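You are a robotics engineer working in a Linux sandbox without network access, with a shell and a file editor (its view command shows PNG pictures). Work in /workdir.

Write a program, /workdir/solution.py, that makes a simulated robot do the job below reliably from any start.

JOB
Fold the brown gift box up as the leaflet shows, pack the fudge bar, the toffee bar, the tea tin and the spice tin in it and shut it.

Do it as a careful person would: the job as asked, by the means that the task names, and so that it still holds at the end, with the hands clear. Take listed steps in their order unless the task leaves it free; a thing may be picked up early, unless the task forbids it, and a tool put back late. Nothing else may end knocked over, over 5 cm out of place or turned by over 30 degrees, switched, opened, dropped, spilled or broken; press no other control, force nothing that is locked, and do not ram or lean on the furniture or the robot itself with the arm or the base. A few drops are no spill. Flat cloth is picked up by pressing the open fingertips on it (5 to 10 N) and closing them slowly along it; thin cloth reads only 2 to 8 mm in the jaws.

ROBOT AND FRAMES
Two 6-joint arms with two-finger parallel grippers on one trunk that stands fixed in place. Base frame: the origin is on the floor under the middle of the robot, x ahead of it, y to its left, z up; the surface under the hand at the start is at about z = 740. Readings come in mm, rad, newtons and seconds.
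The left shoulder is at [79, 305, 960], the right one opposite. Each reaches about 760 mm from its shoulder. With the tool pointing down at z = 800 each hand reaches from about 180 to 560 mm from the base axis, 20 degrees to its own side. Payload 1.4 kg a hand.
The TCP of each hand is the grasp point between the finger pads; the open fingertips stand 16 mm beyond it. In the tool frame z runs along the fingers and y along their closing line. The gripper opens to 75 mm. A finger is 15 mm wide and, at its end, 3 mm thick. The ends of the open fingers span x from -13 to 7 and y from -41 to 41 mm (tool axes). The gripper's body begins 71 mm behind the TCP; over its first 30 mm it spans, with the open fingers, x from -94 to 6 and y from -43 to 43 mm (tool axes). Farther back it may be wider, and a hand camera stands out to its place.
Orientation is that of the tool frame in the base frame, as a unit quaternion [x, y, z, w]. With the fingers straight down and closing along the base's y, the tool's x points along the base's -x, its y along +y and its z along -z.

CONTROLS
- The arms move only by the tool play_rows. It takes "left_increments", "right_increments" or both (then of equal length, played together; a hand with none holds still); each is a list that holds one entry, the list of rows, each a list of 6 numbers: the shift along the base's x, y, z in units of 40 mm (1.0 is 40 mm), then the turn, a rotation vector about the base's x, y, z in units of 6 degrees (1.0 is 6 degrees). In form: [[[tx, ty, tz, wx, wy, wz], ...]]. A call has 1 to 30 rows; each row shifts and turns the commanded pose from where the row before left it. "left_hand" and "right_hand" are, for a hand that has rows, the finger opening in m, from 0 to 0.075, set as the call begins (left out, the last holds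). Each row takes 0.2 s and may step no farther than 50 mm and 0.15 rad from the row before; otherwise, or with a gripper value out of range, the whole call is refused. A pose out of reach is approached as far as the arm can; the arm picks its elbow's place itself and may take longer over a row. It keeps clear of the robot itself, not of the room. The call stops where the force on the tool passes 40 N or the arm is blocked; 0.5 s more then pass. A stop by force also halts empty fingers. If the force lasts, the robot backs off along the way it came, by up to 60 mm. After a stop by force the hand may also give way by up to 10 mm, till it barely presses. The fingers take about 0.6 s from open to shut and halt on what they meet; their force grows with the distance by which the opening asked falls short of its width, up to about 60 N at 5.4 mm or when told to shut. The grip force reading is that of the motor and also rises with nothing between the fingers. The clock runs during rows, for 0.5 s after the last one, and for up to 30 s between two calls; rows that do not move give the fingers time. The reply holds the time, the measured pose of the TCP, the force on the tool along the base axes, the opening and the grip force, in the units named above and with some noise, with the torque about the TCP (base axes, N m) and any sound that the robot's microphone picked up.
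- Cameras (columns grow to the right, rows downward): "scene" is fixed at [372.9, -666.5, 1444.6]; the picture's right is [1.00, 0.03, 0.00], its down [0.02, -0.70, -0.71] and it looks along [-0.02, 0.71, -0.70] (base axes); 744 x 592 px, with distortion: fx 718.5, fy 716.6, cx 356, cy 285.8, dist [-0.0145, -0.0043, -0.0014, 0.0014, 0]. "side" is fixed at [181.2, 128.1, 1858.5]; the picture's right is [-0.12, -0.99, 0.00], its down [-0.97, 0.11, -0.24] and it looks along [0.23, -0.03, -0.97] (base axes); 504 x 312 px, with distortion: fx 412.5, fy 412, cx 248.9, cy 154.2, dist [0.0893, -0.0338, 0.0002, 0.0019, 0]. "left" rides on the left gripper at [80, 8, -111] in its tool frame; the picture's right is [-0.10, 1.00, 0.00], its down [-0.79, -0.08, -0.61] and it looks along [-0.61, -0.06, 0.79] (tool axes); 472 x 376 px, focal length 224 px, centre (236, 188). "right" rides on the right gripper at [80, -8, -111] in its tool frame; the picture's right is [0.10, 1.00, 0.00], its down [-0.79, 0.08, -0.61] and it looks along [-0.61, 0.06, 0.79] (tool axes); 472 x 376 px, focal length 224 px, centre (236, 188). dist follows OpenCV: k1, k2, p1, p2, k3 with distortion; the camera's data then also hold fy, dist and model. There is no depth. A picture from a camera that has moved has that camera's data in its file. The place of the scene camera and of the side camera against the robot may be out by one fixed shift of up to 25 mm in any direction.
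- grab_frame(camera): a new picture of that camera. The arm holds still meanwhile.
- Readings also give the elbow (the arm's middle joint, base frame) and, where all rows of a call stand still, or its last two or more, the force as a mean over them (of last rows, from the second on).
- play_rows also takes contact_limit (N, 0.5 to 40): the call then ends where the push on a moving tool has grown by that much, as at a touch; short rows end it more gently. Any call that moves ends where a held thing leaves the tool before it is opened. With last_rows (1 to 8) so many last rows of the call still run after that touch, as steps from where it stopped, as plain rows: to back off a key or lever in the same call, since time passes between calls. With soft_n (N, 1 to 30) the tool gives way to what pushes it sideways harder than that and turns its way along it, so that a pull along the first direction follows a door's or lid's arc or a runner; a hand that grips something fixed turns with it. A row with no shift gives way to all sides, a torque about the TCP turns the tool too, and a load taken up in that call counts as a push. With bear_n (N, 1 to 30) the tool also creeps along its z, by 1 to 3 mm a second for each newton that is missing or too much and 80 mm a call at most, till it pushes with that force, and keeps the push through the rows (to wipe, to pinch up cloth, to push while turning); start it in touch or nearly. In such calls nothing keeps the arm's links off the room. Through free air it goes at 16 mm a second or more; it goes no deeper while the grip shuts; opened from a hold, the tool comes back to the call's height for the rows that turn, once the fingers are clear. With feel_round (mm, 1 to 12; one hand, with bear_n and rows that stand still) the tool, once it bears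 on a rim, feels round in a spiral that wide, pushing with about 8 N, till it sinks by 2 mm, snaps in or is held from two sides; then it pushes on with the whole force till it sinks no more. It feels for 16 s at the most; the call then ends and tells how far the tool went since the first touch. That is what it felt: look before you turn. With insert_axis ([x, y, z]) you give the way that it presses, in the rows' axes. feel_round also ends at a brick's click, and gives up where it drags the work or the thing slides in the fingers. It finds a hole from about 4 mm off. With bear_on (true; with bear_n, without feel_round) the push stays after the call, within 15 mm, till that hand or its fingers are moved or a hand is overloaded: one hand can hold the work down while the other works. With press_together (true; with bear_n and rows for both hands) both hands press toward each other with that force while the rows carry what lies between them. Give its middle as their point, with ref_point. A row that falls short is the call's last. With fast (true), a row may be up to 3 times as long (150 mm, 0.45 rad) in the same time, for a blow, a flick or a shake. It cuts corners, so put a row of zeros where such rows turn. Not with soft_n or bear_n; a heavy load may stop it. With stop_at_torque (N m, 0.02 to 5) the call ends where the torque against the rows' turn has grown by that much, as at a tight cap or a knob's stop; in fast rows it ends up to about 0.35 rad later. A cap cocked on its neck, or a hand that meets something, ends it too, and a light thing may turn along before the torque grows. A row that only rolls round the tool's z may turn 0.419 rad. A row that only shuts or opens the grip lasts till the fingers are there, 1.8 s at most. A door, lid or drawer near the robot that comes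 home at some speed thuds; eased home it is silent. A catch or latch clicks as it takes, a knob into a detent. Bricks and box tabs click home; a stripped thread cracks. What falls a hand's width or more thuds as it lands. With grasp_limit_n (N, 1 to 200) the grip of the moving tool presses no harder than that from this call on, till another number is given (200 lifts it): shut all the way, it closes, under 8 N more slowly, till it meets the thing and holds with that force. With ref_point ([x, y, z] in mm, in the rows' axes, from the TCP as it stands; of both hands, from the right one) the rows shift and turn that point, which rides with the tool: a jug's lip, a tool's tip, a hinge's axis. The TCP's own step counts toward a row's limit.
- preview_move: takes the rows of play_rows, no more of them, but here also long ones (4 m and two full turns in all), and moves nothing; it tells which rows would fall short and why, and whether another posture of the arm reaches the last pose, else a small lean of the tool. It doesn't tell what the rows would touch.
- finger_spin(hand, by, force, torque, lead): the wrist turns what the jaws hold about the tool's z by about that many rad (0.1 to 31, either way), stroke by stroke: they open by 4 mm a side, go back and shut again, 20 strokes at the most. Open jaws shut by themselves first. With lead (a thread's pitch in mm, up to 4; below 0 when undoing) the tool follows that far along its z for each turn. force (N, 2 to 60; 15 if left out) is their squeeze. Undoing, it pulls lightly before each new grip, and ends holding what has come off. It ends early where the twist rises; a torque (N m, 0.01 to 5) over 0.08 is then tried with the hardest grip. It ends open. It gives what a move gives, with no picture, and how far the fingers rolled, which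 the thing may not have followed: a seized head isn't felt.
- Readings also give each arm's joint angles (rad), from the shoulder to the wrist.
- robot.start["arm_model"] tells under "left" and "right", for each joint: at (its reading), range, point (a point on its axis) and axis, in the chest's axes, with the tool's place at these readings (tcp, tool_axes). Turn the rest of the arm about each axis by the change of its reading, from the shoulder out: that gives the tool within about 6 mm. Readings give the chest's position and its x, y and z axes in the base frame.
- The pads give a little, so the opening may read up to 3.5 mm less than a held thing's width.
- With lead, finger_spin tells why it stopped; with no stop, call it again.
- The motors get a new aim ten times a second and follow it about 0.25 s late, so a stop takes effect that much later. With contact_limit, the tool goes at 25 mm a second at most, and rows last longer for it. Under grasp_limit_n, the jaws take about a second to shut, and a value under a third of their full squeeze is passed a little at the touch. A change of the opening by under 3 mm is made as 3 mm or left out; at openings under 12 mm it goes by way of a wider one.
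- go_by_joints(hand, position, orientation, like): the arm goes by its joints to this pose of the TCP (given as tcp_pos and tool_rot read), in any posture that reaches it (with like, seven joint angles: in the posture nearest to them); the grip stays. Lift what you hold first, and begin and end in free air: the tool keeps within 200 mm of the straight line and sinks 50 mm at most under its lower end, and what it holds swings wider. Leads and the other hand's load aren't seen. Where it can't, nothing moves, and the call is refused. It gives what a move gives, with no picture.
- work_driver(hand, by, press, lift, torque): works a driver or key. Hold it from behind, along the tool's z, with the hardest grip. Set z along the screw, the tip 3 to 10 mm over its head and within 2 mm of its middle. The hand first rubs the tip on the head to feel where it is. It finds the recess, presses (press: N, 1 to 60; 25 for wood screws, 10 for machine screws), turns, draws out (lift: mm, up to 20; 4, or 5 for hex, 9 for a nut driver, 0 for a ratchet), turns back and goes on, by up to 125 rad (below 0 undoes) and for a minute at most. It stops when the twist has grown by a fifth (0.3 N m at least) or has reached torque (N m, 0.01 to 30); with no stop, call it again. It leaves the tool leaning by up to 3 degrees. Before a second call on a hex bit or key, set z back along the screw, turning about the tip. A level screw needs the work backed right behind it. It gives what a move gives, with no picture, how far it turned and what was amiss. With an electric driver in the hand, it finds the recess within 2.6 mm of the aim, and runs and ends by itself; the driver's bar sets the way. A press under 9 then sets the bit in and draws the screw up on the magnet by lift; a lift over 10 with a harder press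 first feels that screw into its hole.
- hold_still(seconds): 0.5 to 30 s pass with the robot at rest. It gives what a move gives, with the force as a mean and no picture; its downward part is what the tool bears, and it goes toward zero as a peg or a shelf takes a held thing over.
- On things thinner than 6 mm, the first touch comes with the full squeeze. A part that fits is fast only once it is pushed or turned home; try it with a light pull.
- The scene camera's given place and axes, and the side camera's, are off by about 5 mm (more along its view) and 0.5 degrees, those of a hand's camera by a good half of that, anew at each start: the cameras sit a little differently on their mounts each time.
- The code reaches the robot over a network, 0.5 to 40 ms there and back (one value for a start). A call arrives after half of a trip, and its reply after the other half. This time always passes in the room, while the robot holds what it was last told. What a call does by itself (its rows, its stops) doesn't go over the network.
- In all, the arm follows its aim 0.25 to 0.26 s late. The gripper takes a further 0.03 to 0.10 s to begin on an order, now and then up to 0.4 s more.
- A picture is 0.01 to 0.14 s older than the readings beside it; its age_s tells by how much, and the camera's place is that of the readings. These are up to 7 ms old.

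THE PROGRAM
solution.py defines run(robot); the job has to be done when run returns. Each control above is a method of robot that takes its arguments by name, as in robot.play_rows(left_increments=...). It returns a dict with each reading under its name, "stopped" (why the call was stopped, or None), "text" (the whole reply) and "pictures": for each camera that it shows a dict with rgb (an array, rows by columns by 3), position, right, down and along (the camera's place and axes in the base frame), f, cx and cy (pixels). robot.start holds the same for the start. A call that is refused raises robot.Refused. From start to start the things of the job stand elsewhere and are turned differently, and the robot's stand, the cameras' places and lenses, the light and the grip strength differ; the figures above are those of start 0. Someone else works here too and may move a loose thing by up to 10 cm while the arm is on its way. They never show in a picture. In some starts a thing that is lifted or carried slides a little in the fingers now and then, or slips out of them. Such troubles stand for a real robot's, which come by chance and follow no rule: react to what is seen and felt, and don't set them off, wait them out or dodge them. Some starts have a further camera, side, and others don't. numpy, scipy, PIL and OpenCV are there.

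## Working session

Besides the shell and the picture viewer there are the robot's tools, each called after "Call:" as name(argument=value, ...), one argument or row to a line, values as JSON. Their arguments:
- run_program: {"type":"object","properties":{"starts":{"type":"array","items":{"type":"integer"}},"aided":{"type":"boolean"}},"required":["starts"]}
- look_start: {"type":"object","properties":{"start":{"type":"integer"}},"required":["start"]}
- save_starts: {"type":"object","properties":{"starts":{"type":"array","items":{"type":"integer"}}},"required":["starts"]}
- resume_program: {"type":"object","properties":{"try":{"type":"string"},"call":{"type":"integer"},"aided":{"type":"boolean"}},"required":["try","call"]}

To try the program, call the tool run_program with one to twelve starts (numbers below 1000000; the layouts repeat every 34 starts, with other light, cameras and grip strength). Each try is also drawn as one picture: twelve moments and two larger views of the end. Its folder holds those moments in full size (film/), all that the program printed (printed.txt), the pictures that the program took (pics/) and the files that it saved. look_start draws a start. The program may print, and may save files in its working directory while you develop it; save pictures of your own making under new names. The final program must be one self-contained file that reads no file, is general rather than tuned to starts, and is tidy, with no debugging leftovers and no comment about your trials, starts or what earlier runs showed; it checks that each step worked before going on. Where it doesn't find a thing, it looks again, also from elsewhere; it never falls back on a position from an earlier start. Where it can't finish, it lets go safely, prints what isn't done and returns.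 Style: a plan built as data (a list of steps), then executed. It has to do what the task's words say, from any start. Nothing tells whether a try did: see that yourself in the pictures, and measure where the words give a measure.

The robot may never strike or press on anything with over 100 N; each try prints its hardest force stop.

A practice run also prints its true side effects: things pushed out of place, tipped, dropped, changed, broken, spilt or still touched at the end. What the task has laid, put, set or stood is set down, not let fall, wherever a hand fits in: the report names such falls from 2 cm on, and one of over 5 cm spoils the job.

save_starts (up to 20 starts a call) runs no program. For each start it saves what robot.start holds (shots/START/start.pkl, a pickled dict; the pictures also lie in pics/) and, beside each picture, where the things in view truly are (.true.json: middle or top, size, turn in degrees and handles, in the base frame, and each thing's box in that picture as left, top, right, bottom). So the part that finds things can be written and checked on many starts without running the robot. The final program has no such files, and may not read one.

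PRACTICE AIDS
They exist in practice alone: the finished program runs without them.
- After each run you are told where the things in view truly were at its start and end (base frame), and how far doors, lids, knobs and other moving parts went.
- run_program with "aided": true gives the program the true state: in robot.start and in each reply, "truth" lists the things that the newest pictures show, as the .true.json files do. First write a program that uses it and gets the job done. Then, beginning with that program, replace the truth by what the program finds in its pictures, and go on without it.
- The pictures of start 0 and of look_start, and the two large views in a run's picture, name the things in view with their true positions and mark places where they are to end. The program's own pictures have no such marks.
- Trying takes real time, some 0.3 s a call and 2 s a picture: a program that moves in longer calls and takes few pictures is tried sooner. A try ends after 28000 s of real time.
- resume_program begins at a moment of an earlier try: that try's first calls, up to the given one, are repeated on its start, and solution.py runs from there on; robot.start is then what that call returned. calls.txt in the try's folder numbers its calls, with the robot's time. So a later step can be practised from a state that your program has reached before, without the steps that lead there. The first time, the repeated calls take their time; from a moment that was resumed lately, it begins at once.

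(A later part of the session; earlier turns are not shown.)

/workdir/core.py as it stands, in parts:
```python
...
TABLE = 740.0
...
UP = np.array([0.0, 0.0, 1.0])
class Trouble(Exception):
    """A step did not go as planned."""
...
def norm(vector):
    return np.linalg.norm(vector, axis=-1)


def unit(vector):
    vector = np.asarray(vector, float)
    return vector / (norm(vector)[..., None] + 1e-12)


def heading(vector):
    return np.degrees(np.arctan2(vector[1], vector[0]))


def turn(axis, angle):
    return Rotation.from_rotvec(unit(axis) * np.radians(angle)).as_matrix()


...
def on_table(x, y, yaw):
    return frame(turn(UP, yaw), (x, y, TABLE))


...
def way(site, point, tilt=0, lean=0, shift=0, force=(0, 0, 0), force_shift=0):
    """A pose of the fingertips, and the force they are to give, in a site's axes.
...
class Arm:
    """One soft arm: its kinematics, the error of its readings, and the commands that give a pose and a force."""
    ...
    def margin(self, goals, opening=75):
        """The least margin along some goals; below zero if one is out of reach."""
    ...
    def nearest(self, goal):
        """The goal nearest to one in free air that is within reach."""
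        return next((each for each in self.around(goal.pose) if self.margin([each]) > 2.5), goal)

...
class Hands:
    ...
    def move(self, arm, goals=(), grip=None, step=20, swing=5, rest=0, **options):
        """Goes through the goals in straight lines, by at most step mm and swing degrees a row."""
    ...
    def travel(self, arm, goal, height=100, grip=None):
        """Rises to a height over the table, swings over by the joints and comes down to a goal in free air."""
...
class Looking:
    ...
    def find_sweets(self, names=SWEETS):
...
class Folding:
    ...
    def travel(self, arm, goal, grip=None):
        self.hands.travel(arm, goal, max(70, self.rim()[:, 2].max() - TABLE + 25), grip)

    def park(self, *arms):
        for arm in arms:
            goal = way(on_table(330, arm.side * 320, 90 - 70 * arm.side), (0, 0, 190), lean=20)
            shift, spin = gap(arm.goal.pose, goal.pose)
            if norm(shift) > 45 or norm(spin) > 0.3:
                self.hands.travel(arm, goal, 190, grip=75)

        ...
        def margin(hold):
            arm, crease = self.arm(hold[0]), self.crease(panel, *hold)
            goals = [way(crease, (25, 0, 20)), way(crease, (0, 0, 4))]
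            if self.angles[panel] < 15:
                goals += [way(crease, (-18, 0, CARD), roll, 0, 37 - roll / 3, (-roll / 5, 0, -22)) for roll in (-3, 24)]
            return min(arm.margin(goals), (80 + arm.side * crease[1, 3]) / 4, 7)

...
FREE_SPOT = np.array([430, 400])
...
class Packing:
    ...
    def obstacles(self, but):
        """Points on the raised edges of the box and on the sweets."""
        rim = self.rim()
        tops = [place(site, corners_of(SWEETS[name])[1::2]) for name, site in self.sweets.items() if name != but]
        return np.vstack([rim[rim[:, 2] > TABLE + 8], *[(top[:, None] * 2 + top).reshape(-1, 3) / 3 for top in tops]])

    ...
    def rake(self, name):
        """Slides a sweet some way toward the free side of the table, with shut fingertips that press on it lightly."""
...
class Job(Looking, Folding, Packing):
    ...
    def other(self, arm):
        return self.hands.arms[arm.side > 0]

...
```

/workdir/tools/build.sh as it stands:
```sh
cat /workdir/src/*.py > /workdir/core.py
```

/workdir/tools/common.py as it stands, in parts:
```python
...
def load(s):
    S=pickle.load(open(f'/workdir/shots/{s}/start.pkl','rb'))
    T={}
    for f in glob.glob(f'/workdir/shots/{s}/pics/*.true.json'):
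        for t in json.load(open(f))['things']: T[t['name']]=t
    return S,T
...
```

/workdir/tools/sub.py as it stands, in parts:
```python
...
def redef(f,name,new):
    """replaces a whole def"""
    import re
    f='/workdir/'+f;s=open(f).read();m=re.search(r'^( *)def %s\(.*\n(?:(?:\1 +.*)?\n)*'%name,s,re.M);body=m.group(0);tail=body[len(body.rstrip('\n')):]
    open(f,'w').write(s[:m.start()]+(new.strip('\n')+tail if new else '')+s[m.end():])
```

Call:
resume_program(
  try="054_start114",
  call=523,
  aided=true,
)

```text
start 114: the program ran to its end; ended at 1114 s after 156 calls; force stops 2, the hardest at 40 N; side effects: none; picture: runs/055_start114/film.png
truly, at the start (base frame, mm): brown gift box middle [460.0, 65.0, 741.0], turned 143.0 degrees; fudge bar middle [502.0, 307.0, 751.0], turned 139.0 degrees; brown gift box inside top [459.0, 64.0, 743.0], turned 143.0 degrees; toffee bar middle [712.0, -298.0, 751.0], turned -97.0 degrees; tea tin middle [628.0, 309.0, 751.0], turned -63.0 degrees; spice tin middle [515.0, -340.0, 751.0], turned 26.0 degrees; brown gift box right front ear middle [437.0, 215.0, 741.0], turned to -0.0 degrees (shut 90.0, open 0.0); brown gift box lid flap middle [279.0, -173.0, 741.0], turned to 0.0 degrees (shut 90.0, open 0.0); brown gift box left lid wing middle [413.0, -160.0, 741.0], turned to 0.0 degrees (shut 90.0, open 0.0); brown gift box right side middle [373.0, 132.0, 741.0], turned to -0.0 degrees (shut 90.0, open 0.0)
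truly, at the end (base frame, mm): brown gift box middle [387.0, 31.0, 741.0], turned -179.0 degrees; fudge bar middle [427.0, 400.0, 751.0], turned -164.0 degrees; brown gift box inside top [387.0, 30.0, 743.0], turned -179.0 degrees; toffee bar middle [678.0, -317.0, 762.0], turned -95.0 degrees; tea tin middle [628.0, 309.0, 751.0], turned -63.0 degrees; spice tin middle [515.0, -340.0, 751.0], turned 26.0 degrees; brown gift box lid flap middle [390.0, -214.0, 865.0], turned to 69.0 degrees (shut 90.0, open 0.0); brown gift box right lid wing middle [311.0, -148.0, 825.0], turned to 93.0 degrees (shut 90.0, open 0.0); brown gift box lid middle [389.0, -155.0, 806.0], turned to -0.4 degrees (shut 90.0, open 0.0); brown gift box left lid wing middle [467.0, -147.0, 825.0], turned to 94.2 degrees (shut 90.0, open 0.0); brown gift box wall top middle [386.0, 107.0, 793.0], turned to 89.5 degrees (shut 90.0, open 0.0); brown gift box right front ear middle [332.0, 107.0, 767.0], turned to 89.6 degrees (shut 90.0, open 0.0); brown gift box front wall middle [386.0, 111.0, 767.0], turned to 89.4 degrees (shut 90.0, open 0.0); brown gift box inner wall middle [386.0, 104.0, 767.0], turned to 89.7 degrees (shut 90.0, open 0.0); brown gift box left front ear middle [441.0, 108.0, 767.0], turned to 89.6 degrees (shut 90.0, open 0.0); brown gift box back wall middle [388.0, -70.0, 755.0], turned to 31.4 degrees (shut 90.0, open 0.0)
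truly, parts that move: brown gift box right front ear turns from 90 (shut) to 0 (open) degrees: -0 at the start, -76.3 to 170.9 on the way, 89.6 at the end; brown gift box lid flap turns from 90 (shut) to 0 (open) degrees: 0 at the start, 0 to 134 on the way, 69 at the end; brown gift box left lid wing turns from 90 (shut) to 0 (open) degrees: 0 at the start, 0 to 172 on the way, 94.2 at the end; brown gift box right side turns from 90 (shut) to 0 (open) degrees: -0 at the start, -0 to 160.5 on the way, 90.4 at the end; brown gift box wall top turns from 90 (shut) to 0 (open) degrees: -0 at the start, -0.1 to 98.1 on the way, 89.5 at the end; brown gift box front wall turns from 90 (shut) to 0 (open) degrees: -0 at the start, -0 to 90.5 on the way, 89.4 at the end; brown gift box inner wall turns from 90 (shut) to 0 (open) degrees: -0 at the start, -0.1 to 104.1 on the way, 89.7 at the end; brown gift box right back ear turns from 90 (shut) to 0 (open) degrees: 0 at the start, -76.3 to 168.7 on the way, 85.9 at the end
```

```bash
cd /workdir && cat runs/055_start114/sum.txt; cut -c1-110 runs/055_start114/trace.txt | head -120
```

```text
!! 529 pack the toffee bar: the toffee bar is not between the fingers
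!! 571 pack the toffee bar: the toffee bar does not stay put
!! 634 pack the toffee bar: the toffee bar is not in sight
!! 673 pack the toffee bar: the toffee bar is not in sight
== 16 pack toffee bar 523-679 t1114
   grip toffee bar 707,-300 right 90 40
524 park:852<hover l e-1,-1,0 F5,-1,2 w75 B:(385,31,0,0) FW:89 wt:90 iw:90 BW:31 flap:69 ns:90 nw:93 nfe:90 nb
525 hover:1358 r e1,1,0 F-2,0,2 w75 
   spot 526 tof 4,4
527 carry:1373 r e1,1,2 F-14,-1,1 w75 tof:(800,-296,750,0)
528 carry:1374 r e1,0,4 F-2,0,2 w75 
529 carry:1375 r e-1,-1,-5 F-3,0,1 w0 
!! 529 pack the toffee bar: the toffee bar is not between the fingers
530 let_go:1454 l e0,0,0 F4,1,1 w75 
531 let_go:1455 l e-1,-1,1 F-2,-1,-2 w75 
532 let_go:1454 r e1,0,-2 F-3,0,2 w0 
533 let_go:1455 r e-2,-1,-5 F7,-1,-1 w0 
534 park:852<let_go l e1,-2,-1 F1,1,2 w75 
535 park:852<let_go r e2,2,4 F-5,1,-1 w0 
536 park:852<let_go r e0,0,1 F3,-1,1 w75 
   spot 537 tof 2,3 tea -3,-1 spi 5,0 fud -2,-3
538 overlook:770 l e0,1,0 F-2,3,-1 w0 
   look 540 inspect:774<take_sto err 1,1,0
   grip toffee bar 805,-294 -
541 park:852<rake l e2,0,0 F3,0,1 w75 
542 rake:1332 r e-6,0,71 F2,-1,2 w0 
543 rake:1332 r e2,0,0 F-10,0,2 w0 
544 rake:1333 r e-3,0,-5 F5,-1,-3 w0 tof:(785,-302,750,0)
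545 park:852<rake r e-2,-1,-2 F5,0,-2 w0 
546 park:852<rake r e-4,1,0 F0,1,-1 w75 
   spot 547 tof 2,3
   grip toffee bar 787,-300 -
548 rake:1332 r e-8,-2,73 F5,-1,1 w0 
549 rake:1332 r e-3,-3,5 F-11,1,2 w0 
550 rake:1333 r e-9,1,-14 F-1,0,-3 w0 
551 park:852<rake r e-4,0,-3 F-5,2,-2 w0 
552 park:852<rake r e-3,0,0 F3,1,2 w75 
   spot 553 tof 2,3
   grip toffee bar 786,-300 -
554 rake:1332 r e-8,-2,69 F-14,2,1 w0 
555 rake:1332 r e-2,-2,-3 F-5,-1,2 w0 
556 rake:1333 r e-4,0,-7 F3,-1,-2 w0 
557 park:852<rake r e0,-2,-5 F2,0,-3 w0 
558 park:852<rake r e0,-1,1 F3,-1,0 w75 
   spot 559 tof 2,3
   grip toffee bar 786,-299 -
560 rake:1332 r e-7,-1,72 F-3,0,2 w0 
561 rake:1332 r e-1,0,-1 F-15,1,3 w0 
562 rake:1333 r e-5,-1,-12 F8,0,-3 w0 tof:(782,-302,750,0)
563 park:852<rake r e-2,0,-5 F-2,0,-2 w0 
564 park:852<rake r e-1,0,0 F2,0,0 w75 
   spot 565 tof 2,2
   grip toffee bar 784,-300 -
566 rake:1332 r e-5,3,72 F7,-1,1 w0 
567 rake:1332 r e-1,2,-2 F-12,1,3 w0 
568 rake:1333 r e-3,0,-10 F2,0,-2 w0 
569 park:852<rake r e-3,0,-6 F-3,0,-2 w0 
570 park:852<rake r e1,-1,0 F1,1,0 w74 
   spot 571 tof 3,3
!! 571 pack the toffee bar: the toffee bar does not stay put
572 let_go:1454 l e1,0,0 F-2,0,0 w75 
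573 let_go:1455 l e-1,-1,0 F-4,-3,-4 w75 
574 let_go:1454 r e-1,-1,0 F1,0,-1 w74 
575 let_go:1455 r e0,0,1 F-2,2,-1 w74 
576 park:852<let_go l e1,-1,-1 F0,1,1 w75 
577 park:852<let_go r e2,-2,0 F0,-2,0 w74 
   spot 578 tof 3,3 tea -3,-1 spi 5,0 fud -2,-3
579 overlook:770 l e-1,3,0 F-4,5,-1 w0 
   look 581 inspect:774<take_sto err 1,1,0
   grip toffee bar 784,-301 -
582 park:852<rake l e-1,0,1 F3,1,2 w74 
583 rake:1332 r e-8,1,70 F-2,-1,2 w0 
584 rake:1332 r e-3,3,-3 F-16,1,3 w0 
585 rake:1333 r e-3,1,-11 F3,-1,-3 w0 
586 park:852<rake r e-1,0,-4 F-2,0,-3 w0 
587 park:852<rake r e-1,-1,1 F3,0,2 w74 
   spot 588 tof 3,3
   grip toffee bar 783,-301 -
589 rake:1332 r e-5,2,71 F6,-1,1 w0 
590 rake:1332 r e5,0,0 F8,0,-1 w0 
591 rake:1333 r e-3,0,-8 F3,1,-2 w0 tof:(779,-304,750,0)
592 park:852<rake r e1,1,-4 F-4,1,-2 w0 
593 park:852<rake r e2,-1,1 F3,0,1 w74 
   spot 594 tof 2,3
   grip toffee bar 781,-301 -
595 rake:1332 r e-8,1,72 F-6,0,2 w0 
596 rake:1332 r e-1,0,-2 F-10,1,1 w0 
597 rake:1333 r e-5,1,-12 F0,0,-3 w0 
598 park:852<rake r e1,-1,-3 F-1,0,-3 w0 
599 park:852<rake r e0,-2,0 F2,0,0 w75 
   spot 600 tof 2,2
   grip toffee bar 779,-302 -
601 rake:1332 r e-4,1,83 F1,-1,0 w0 
602 rake:1332 r e1,1,0 F-9,0,3 w0 
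603 rake:1333 r e-1,0,-6 F3,-1,-2 w0 tof:(774,-305,750,0)
604 park:852<rake r e0,0,-1 F0,0,-4 w0 
605 park:852<rake r e0,-1,0 F6,0,1 w75 
   spot 606 tof 2,3
   grip toffee bar 777,-303 -
607 rake:1332 r e-12,0,70 F3,0,2 w0 
608 rake:1332 r e1,1,-1 F-13,1,2 w0 
609 rake:1333 r e-2,3,-7 F2,0,-3 w0 tof:(740,-303,761,90)
610 park:852<rake r e1,3,-2 F2,0,-2 w0 
611 park:852<rake r e1,-1,0 F2,1,1 w74 
   spot 612 tof -
613 pictures:672 r e2,-1,-2 F-3,3,-2 w0 
   spot 614 tof -
615 pictures:672 r e1,0,-2 F-3,-2,-1 w0 
   spot 616 tof -
617 pictures:672 r e-1,0,0 F-3,-3,-1 w0 
   spot 618 tof -
619 pictures:672 r e2,-2,-1 F4,-1,3 w0 
   spot 620 tof -
621 pictures:672 r e0,2,0 F4,-1,1 w0 
   spot 622 tof -
623 park:852<pictures r e-2,-2,1 F2,1,1 w75 
624 pictures:672 l e-1,-1,-2 F-2,-2,-2 w0 
   spot 625 tof -
626 pictures:672 l e1,0,-2 F-5,4,-2 w0 
   spot 627 tof -
628 pictures:672 l e0,1,1 F-2,0,0 w0 
   spot 629 tof -
630 pictures:672 l e0,0,0 F3,1,1 w0 
   spot 631 tof -
632 pictures:672 l e-1,1,1 F5,0,2 w0 
```

View /workdir/runs/055_start114/film.png

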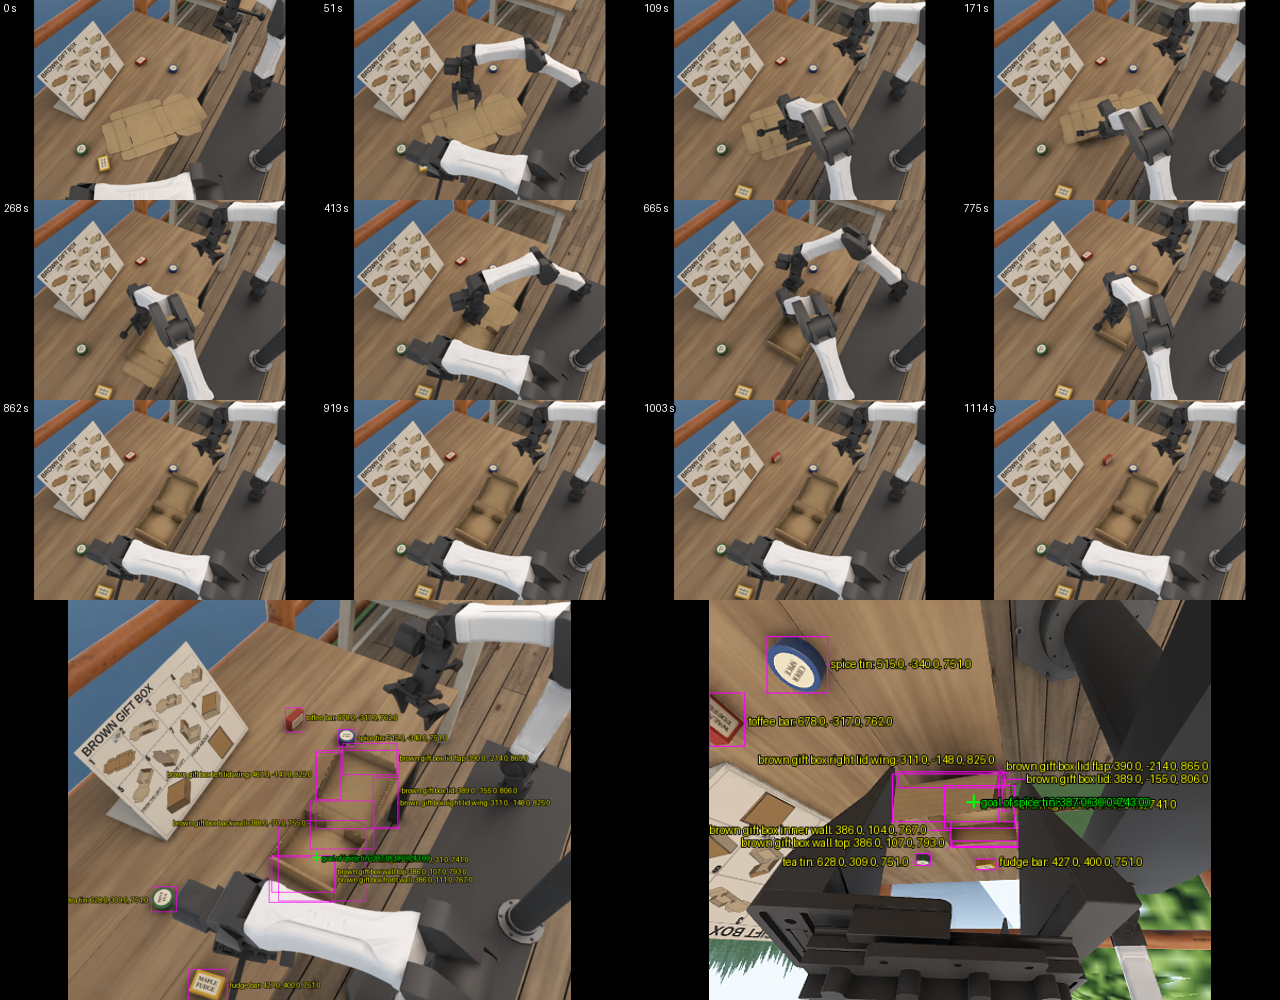

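```bash
cd /workdir && cat > tmp/e1.py <<'EOF'
import sys;sys.path.insert(0,'tools')
from sub import *
redef('src/e_pack.py','rake','''    def rake(self, name):
        """Pushes a sweet some way with the shut fingertips, as nearly toward the free side of the table as they can."""
        spot, points = self.sweets[name][:3, 3], self.obstacles(name)
        arm = self.hands.arms[int(spot[1] < 0)]
        outward, free = spot - arm.base, unit((*FREE_SPOT * (1, arm.side), TABLE) - spot)
        for slant, tilt in product(sorted(range(-70, 71, 5), key=abs), range(0, 61, 10)):
            toward = turn(UP, slant) @ free
            sense = 1 if np.cross(outward, toward)[2] > 0 else -1
            path = [way(on_table(*(spot + toward * far)[:2], heading(sense * outward)), UP * height, sense * tilt)
                    for far, height in ((-50, 45), (-50, 10), (25, 10), (15, 45))]
            if norm((points - spot + toward * 50)[:, :2]).min() > 20 and arm.margin(path, 0) > 1:
                self.park(self.other(arm))
                self.travel(arm, arm.nearest(path[0]), 0)
                self.hands.move(arm, path, step=8)
                self.park(arm)
                return self.find_sweets([name])
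        raise Trouble(f'the {name} cannot be reached')
''')
EOF
cat tools/sub.py; python tmp/e1.py; sh tools/build.sh; cat > tmp/e2.py <<'EOF'
import sys,pickle;sys.path.insert(0,'.')
from core import *
s=pickle.load(open('shots/12/start.pkl','rb'))
a=Arm('right',s)
for tilt in range(30,76,5):
  for sense in (1,-1):
    r=max([x for x in range(600,900,2) if a.margin([way(on_table(x,-300,90-90*sense),UP*h,sense*tilt) for h in(45,10)],0)>1] or [0])
    print(tilt,sense,r,end=' | ')
EOF
OMP_NUM_THREADS=1 python tmp/e2.py; grep -n "def rake" -A22 src/e_pack.py | tail -8
```

```text
def sub(f,a,b):
    f='/workdir/'+f;s=open(f).read();assert s.count(a)==1,(f,a[:60],s.count(a));open(f,'w').write(s.replace(a,b))
def redef(f,name,new):
    """replaces a whole def"""
    import re
    f='/workdir/'+f;s=open(f).read();m=re.search(r'^( *)def %s\(.*\n(?:(?:\1 +.*)?\n)*'%name,s,re.M);body=m.group(0);tail=body[len(body.rstrip('\n')):]
    open(f,'w').write(s[:m.start()]+(new.strip('\n')+tail if new else '')+s[m.end():])
30 1 720 | 30 -1 720 | 35 1 740 | 35 -1 740 | 40 1 760 | 40 -1 760 | 45 1 776 | 45 -1 776 | 50 1 790 | 50 -1 790 | 55 1 800 | 55 -1 800 | 60 1 810 | 60 -1 810 | 65 1 816 | 65 -1 816 | 70 1 820 | 70 -1 820 | 75 1 822 | 75 -1 822 | 62-                return self.find_sweets([name])
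63-        raise Trouble(f'the {name} cannot be reached')
64-
65-    def over(self, site, grip, height, along=0):
66-        return way(site @ frame(turn(UP, grip.spin)), (0, along, height), lean=grip.lean)
67-
68-    def holds(self, site):
69-        return (abs(place(inverse(self.box), site[:3, 3])[:2]) < (68, 62)).all()
```

```bash
cd /workdir && sed -i 's/key=abs), range(0, 61, 10)):/key=abs), range(0, 66, 13)):/' src/e_pack.py && sh tools/build.sh && grep -c "range(0, 66, 13)" core.py
```

```text
1
```

Call:
resume_program(
  try="054_start114",
  call=523,
  aided=true,
)

```text
start 114: the program ran to its end; ended at 835 s after 49 calls; force stops 0; side effects: none; picture: runs/056_start114/film.png
truly, at the start (base frame, mm): brown gift box middle [460.0, 65.0, 741.0], turned 143.0 degrees; fudge bar middle [502.0, 307.0, 751.0], turned 139.0 degrees; brown gift box inside top [459.0, 64.0, 743.0], turned 143.0 degrees; toffee bar middle [712.0, -298.0, 751.0], turned -97.0 degrees; tea tin middle [628.0, 309.0, 751.0], turned -63.0 degrees; spice tin middle [515.0, -340.0, 751.0], turned 26.0 degrees; brown gift box right front ear middle [437.0, 215.0, 741.0], turned to -0.0 degrees (shut 90.0, open 0.0); brown gift box lid flap middle [279.0, -173.0, 741.0], turned to 0.0 degrees (shut 90.0, open 0.0); brown gift box left lid wing middle [413.0, -160.0, 741.0], turned to 0.0 degrees (shut 90.0, open 0.0); brown gift box right side middle [373.0, 132.0, 741.0], turned to -0.0 degrees (shut 90.0, open 0.0)
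truly, at the end (base frame, mm): brown gift box middle [387.0, 31.0, 741.0], turned -179.0 degrees; fudge bar middle [427.0, 400.0, 751.0], turned -164.0 degrees; brown gift box inside top [387.0, 30.0, 743.0], turned -179.0 degrees; toffee bar middle [823.0, -344.0, 751.0], turned -71.0 degrees; tea tin middle [628.0, 309.0, 751.0], turned -63.0 degrees; spice tin middle [515.0, -340.0, 751.0], turned 26.0 degrees; brown gift box lid flap middle [390.0, -214.0, 865.0], turned to 69.0 degrees (shut 90.0, open 0.0); brown gift box right lid wing middle [311.0, -148.0, 825.0], turned to 93.0 degrees (shut 90.0, open 0.0); brown gift box lid middle [389.0, -155.0, 806.0], turned to -0.4 degrees (shut 90.0, open 0.0); brown gift box left lid wing middle [467.0, -147.0, 825.0], turned to 94.2 degrees (shut 90.0, open 0.0); brown gift box wall top middle [386.0, 107.0, 793.0], turned to 89.5 degrees (shut 90.0, open 0.0); brown gift box front wall middle [386.0, 111.0, 767.0], turned to 89.4 degrees (shut 90.0, open 0.0); brown gift box inner wall middle [386.0, 104.0, 767.0], turned to 89.7 degrees (shut 90.0, open 0.0); brown gift box back wall middle [388.0, -70.0, 755.0], turned to 31.4 degrees (shut 90.0, open 0.0); brown gift box right back ear middle [333.0, -47.0, 767.0], turned to 85.9 degrees (shut 90.0, open 0.0); brown gift box right side middle [303.0, 30.0, 767.0], turned to 90.4 degrees (shut 90.0, open 0.0)
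truly, parts that move: brown gift box right front ear turns from 90 (shut) to 0 (open) degrees: -0 at the start, -0 to -0 on the way, -0 at the end; brown gift box lid flap turns from 90 (shut) to 0 (open) degrees: 0 at the start, 0 to 69 on the way, 69 at the end; brown gift box left lid wing turns from 90 (shut) to 0 (open) degrees: 0 at the start, 0 to 94.2 on the way, 94.2 at the end; brown gift box right side turns from 90 (shut) to 0 (open) degrees: -0 at the start, -0 to 90.4 on the way, 90.4 at the end; brown gift box wall top turns from 90 (shut) to 0 (open) degrees: 89.5 at the start, 89.5 to 89.5 on the way, 89.5 at the end; brown gift box inner wall turns from 90 (shut) to 0 (open) degrees: 89.7 at the start, 89.7 to 89.7 on the way, 89.7 at the end; brown gift box front wall turns from 90 (shut) to 0 (open) degrees: 89.4 at the start, 89.4 to 89.4 on the way, 89.4 at the end; brown gift box left side turns from 90 (shut) to 0 (open) degrees: 89.1 at the start, 89.1 to 89.1 on the way, 89.1 at the end
```

```bash
cd /workdir && cat runs/056_start114/sum.txt; grep -v "park\|let_go" runs/056_start114/trace.txt | cut -c1-110 | head -50
```

```text
!! 529 pack the toffee bar: the toffee bar is not between the fingers
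!! 546 pack the toffee bar: the toffee bar cannot be reached
!! 556 pack the toffee bar: the toffee bar cannot be reached
!! 566 pack the toffee bar: the toffee bar cannot be reached
== 16 pack toffee bar 523-572 t835
   grip toffee bar 707,-300 right 90 40
525 hover:1358 r e2,2,1 F2,0,2 w75 
   spot 526 tof 5,4
527 carry:1373 r e1,1,3 F-14,-1,2 w75 tof:(802,-296,750,0)
528 carry:1374 r e-1,1,1 F3,-1,1 w75 
529 carry:1375 r e-1,-1,-3 F-7,0,1 w0 
!! 529 pack the toffee bar: the toffee bar is not between the fingers
   spot 537 tof 2,3 tea -3,-1 spi 5,0 fud -2,-3
538 overlook:770 l e0,1,1 F-5,5,-1 w0 
   look 540 inspect:774<take_sto err 1,1,0
   grip toffee bar 804,-294 -
542 rake:1332 r e-2,0,-1 F-14,-2,4 w0 
543 rake:1333 r e-3,-1,-10 F3,0,-3 w0 tof:(815,-350,750,0)
   spot 546 tof 3,3
   grip toffee bar 819,-347 -
!! 546 pack the toffee bar: the toffee bar cannot be reached
   spot 553 tof 3,3 tea -3,-1 spi 5,0 fud -2,-3
554 overlook:770 l e-1,2,0 F-2,2,-1 w0 
   look 556 inspect:774<take_sto err 1,1,0
   grip toffee bar 819,-347 -
!! 556 pack the toffee bar: the toffee bar cannot be reached
   spot 563 tof 3,3 tea -2,-1 spi 5,0 fud -2,-3
564 overlook:770 l e0,3,-1 F-2,3,-1 w0 
   look 566 inspect:774<take_sto err 1,2,0
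   grip toffee bar 819,-347 -
!! 566 pack the toffee bar: the toffee bar cannot be reached
== 16 pack toffee bar 523-572 t835
```

```bash
cd /workdir && sed -i 's/sorted(range(-70, 71, 5), key=abs)/sorted(range(-40, 41, 10), key=abs)/' src/e_pack.py && sh tools/build.sh
cat src/c_look.py
```

```text
# ---------------------------------------------------------------- looking

FLAT = dict.fromkeys(PANELS, 0.0)
Shot = namedtuple('Shot', 'picture joints on_tool')
FINGERTIPS = [(4.7, -40, 14.8), (4.7, 39.6, 14.8)]
SWAYING = {'near side': 15, 'far side': 15, 'back wall': 0}
LOOKOUTS = [(330, 450, 10), (330, 170, 10), (320, 130, -12), (320, 380, -12), (430, 330, 25)]


def is_sound(match):
    return match.seen > max(35, match.missed)


def line_up(picture, box):
    """Corrects a camera's pose by the flat blank in its picture."""
    starts = [nudged(box, (x, y, 0)) for x, y in ((0, 0), *product((-16, 16), repeat=2))]
    match = max((match_box([picture], start, FLAT, box_play=(0, 0)) for start in starts), key=merit)
    picture.pose = box @ inverse(match.box) @ match.camera


def sight_fingertips(pictures):
    """The pixels of the tips of the open fingers, which are dark and stay put in all pictures of their hand's camera."""
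    value, tips = np.median([picture.value for picture in pictures], 0), []
    for left in 140, 235:
        window = cv2.resize(value[135:195, left:left + 95], None, fx=4, fy=4, interpolation=cv2.INTER_CUBIC)
        _, patches, sizes, _ = cv2.connectedComponentsWithStats(np.uint8(window < np.percentile(window, (3, 50)).mean()))
        tips.append(np.argwhere(patches == 1 + sizes[1:, 4].argmax())[:500].mean(0)[::-1] / 4 + (left, 135) - 0.375)
    return np.array(tips)


def fit_arms(shots, box):
    """Sets the arms' errors so that they explain their cameras' views of the blank; gives its place and the worst misfit."""
    play, views = np.diag(np.repeat([0.7, 0.2], 3) ** 2), {}
    for arm in shots:
        matches = [(shot, match_box([shot.picture], box, FLAT, box_play=(0, 0))) for shot in shots[arm]]
        views[arm] = [(shot, inverse(match.camera @ FOCUS) @ box, np.linalg.inv(np.linalg.cholesky(match.spread[3:, 3:] / 4 + play)))
                      for shot, match in matches if match.seen > max(40, 1.5 * match.missed)]
        require(len(views[arm]) > 1, f'the {arm.name} camera does not make out the blank')
    tips = {arm: sight_fingertips([shot.picture for shot in shots[arm]]) for arm in shots}

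    def misfits(arm, blank):
        shot = shots[arm][0]
        parts = [2 * np.ravel(shot.picture.pixels(place(inverse(shot.on_tool @ arm.mount), FINGERTIPS)) - tips[arm])]
        for shot, to_camera, whiten in views[arm]:
            shift, spin = gap(np.eye(4), to_camera @ inverse(blank) @ arm.true_pose(shot.joints) @ shot.on_tool @ arm.mount @ FOCUS)
            parts.append(whiten @ np.r_[shift, np.degrees(spin)])
        return np.concatenate(parts)

    def errors(values):
        for arm, own in zip(shots, np.split(values[3:], 2)):
            arm.assume(own)
        misfit = np.concatenate([misfits(arm, nudged(box, values)) for arm in shots])
        return np.r_[values[3:], np.sign(misfit) * 2 * np.log1p(misfit ** 2 / 4) ** 0.5]

    values = least_squares(errors, np.zeros(3 + 2 * len(ERROR_SPREAD)), ftol=1e-4, max_nfev=30).x
    errors(values)
    return nudged(box, values), max(np.median(abs(misfits(arm, nudged(box, values)))) + (len(views[arm]) < 4) for arm in shots)


class Looking:
    """Finds and follows the box and the sweets."""

    def picture(self, arm=None):
        """A new picture by an arm's camera, or else by the scene camera."""
        camera = arm.name if arm else 'scene'
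        picture = Picture(self.robot.grab_frame(camera=camera)['pictures'][camera])
        if arm:
            picture.pose = arm.pose @ inverse(arm.read) @ picture.given @ arm.mount
        if self.scene is not None:
            picture.pose, picture.play = (picture.pose, (0.7, 0.25)) if arm else (self.scene, (2.5, 0.1))
        return picture

    def pictures_around(self, arms):
        """Pictures of the whole table, one by one, from more and more places."""
        yield self.picture()
        for arm in arms:
            self.park(self.other(arm))
            for x, y, lean in LOOKOUTS:
                self.hands.travel(arm, arm.nearest(way(on_table(x, arm.side * y, 90), (0, 0, 195), lean=lean)), 195, grip=0)
                yield self.picture(arm)
            self.park(arm)

    def find_blank(self):
        self.scene = None
        self.park(*self.hands.arms)
        for picture in self.pictures_around(self.hands.arms):
            places = (search_box(picture, on_table(450, y, 0), FLAT, range(0, 360, 5), 170) for y in (-170, 0, 170))
            match = max((match_box([picture], box, FLAT, reaches=(9, 6, 4, 4)) for box in places), key=merit)
            if match.seen > max(70, 1.5 * match.missed):
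                self.mirror = np.sign(match.box[1, 1])
                self.box = match.box @ np.diag([self.mirror, 1, 1, 1])
                return
        raise Trouble('the flat box is not in sight')

    def viewpoints(self, arm, count=7):
        """Postures, as unlike as can be, in which an arm keeps to its own side and its camera sees much of the blank."""
        toward, rim, options = -arm.side * heading(place(self.box, (0, 60, 0)) - arm.base), self.rim()[::4], []
        picture = Picture(self.robot.start['pictures'][arm.name])
        for joints in np.radians(self.dice.uniform((toward - 30, 0, 40, -10, 55, -100), (toward + 30, 65, 130, 82, 125, 100), (4000, 6))):
            pose = arm.chain(joints)[0]
            x, y, z = place(pose, [TIP, (-44, 0, -130), (80, 0, -111)]).T
            if 90 < z[0] - TABLE < 170 and pose[2, 2] < -0.7 and x.max() < 560 and (y * arm.side).min() > -70 and arm.room(joints) > 5:
                picture.pose = pose @ arm.camera
                pixels = picture.project(rim)
                clear = picture.shows(pixels, 15) & (pixels[:, 1] < np.maximum(150, 80 + abs(pixels[:, 0] - 236)))
                options.append((clear @ norm(rim - picture.pose[:3, 3]) ** -0.5, joints))
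        require(len(options) > count, f'the {arm.name} camera cannot get a view of the blank')
        good = [joints for _, joints in sorted(options, key=lambda option: -option[0])[:max(count, len(options) // 3)]]
        chosen = good[:1]
        while len(chosen) < count:
            chosen.append(max(good, key=lambda joints: norm((joints - chosen) * (1, 1, 1, 1, 1.5, 0.6)).min()))
        return sorted(chosen, key=lambda joints: joints[5] * arm.side)

    def circle_blank(self, arm):
        shots = []
        for joints in self.viewpoints(arm):
            self.hands.travel(arm, Way(arm.true_pose(joints)), 70, grip=75)
            picture = self.picture(arm)
            picture.play = (15, 3)
            line_up(picture, self.box)
            shots.append(Shot(picture, arm.joints, inverse(arm.read) @ picture.given))
        self.park(arm)
        return shots

    def calibrate(self):
        """Finds the flat blank and uses it as a gauge for the errors of the arms' readings and of the cameras' poses."""
        self.find_blank()
        self.park(*self.hands.arms)
        before, shots = self.picture(), {arm: self.circle_blank(arm) for arm in self.hands.arms}
        for _ in range(3):
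            self.box, misfit = fit_arms(shots, self.box)
            for arm in shots:
                arm.pose, arm.goal = arm.true_pose(arm.joints), Way(arm.true_pose(arm.aim))
                for picture, joints, on_tool in shots[arm]:
                    picture.pose, picture.play = arm.true_pose(joints) @ on_tool @ arm.mount, (6, 1.5)
        line_up(before, self.box)
        first, after = match_box([before], self.box, FLAT, box_play=(0, 0), reaches=(9, 6, 4, 4)), self.picture()
        after.pose, after.play = first.camera, (0, 0)
        again = match_box([after], self.box, FLAT, box_play=(0, 0), reaches=(4,))
        require(misfit < 1.5 and again.seen > 0.7 * first.seen - 10, 'the views of the blank do not agree')
        self.scene = first.camera if is_sound(first) else before.given

    def look(self, arm, guesses=(), edges=(), pinned=False):
        """Updates the box's place from an arm's camera and the scene camera.

        Each guess is a list of ways in which some panels may be bent; the one that fits best is taken and refined.
        The panels named as edges are measured by their cut edges. A pinned box that the hands hide is taken to have stayed put.
        """
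        pictures, angles = [self.picture(arm), self.picture()], dict(self.angles)
        swaying = [panel for panel, least in SWAYING.items() if least < abs(angles[panel]) != 90]

        def best_fit(boxes):
            by_scene = match_box(pictures[1:], self.box, angles, swaying).box
            fits = [match_box(pictures, box, angles, swaying, reaches=(6, 4, 4)) for box in (self.box, by_scene)]
            fits += [match_box(pictures, box, angles, swaying) for box in boxes]
            return max(fits, key=lambda fit: merit(fit) - min(35, 0.3 * norm(gap(self.box, fit.box)[0]) ** 2))

        match = best_fit([self.box])
        if match.seen < 2 * match.missed + 20:
            places = [search_box(picture, self.box, angles, range(-40, 41, 5), radius) for picture in pictures for radius in (50, 140)]
            match = best_fit([self.box, *places])
        for panel in edges:
            angles[panel] = sight_cut_edge(pictures[0], match.box, angles, panel) + 0.01
        for bends in guesses:
            best = max((match_box(pictures, match.box, {**angles, **bend}, sorted({*bend, *swaying}), (3, 1), (14, 9, 6, 4), 4)
                        for bend in bends), key=merit)
            angles.update({panel: best.angles[panel] for panel in bends[0]})
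        if guesses or edges:
            match = best_fit([self.box, match.box])
        require(pinned or is_sound(match), 'the box does not look as it should')
        self.box, self.angles = match.box if is_sound(match) else self.box, angles

    def overlook(self, hand, y):
        """Brings a hand over the box's middle line, from where raised panels stand out against the table."""
        arm = self.arm(hand)
        self.park(self.other(arm))
        self.hands.travel(arm, arm.nearest(way(self.site((0, y), (1, 0), (0, ENDS[hand])), (0, 0, 110))), 100, grip=0)
        return arm

    def inspect(self, hand, y, guesses=(), edges=()):
        self.look(self.overlook(hand, y), guesses, edges)

    def spot_sweets(self, picture, names):
        """Notes where a picture shows some sweets; gives those that it does not show."""
        sightings = {name: sight_sweet(picture, SWEETS[name]) for name in names}
        self.sweets.update({name: found[0].site for name, found in sightings.items() if found})
        return [name for name in names if not sightings[name]]

    def find_sweets(self, names=SWEETS):
        known = [self.sweets[name][1, 3] for name in names if name in self.sweets]
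        for picture in self.pictures_around(sorted(self.hands.arms, key=lambda arm: -arm.side * sum(known))):
            names = self.spot_sweets(picture, names)
            if not names:
                return
        raise Trouble(f'the {names[0]} is not in sight')
```

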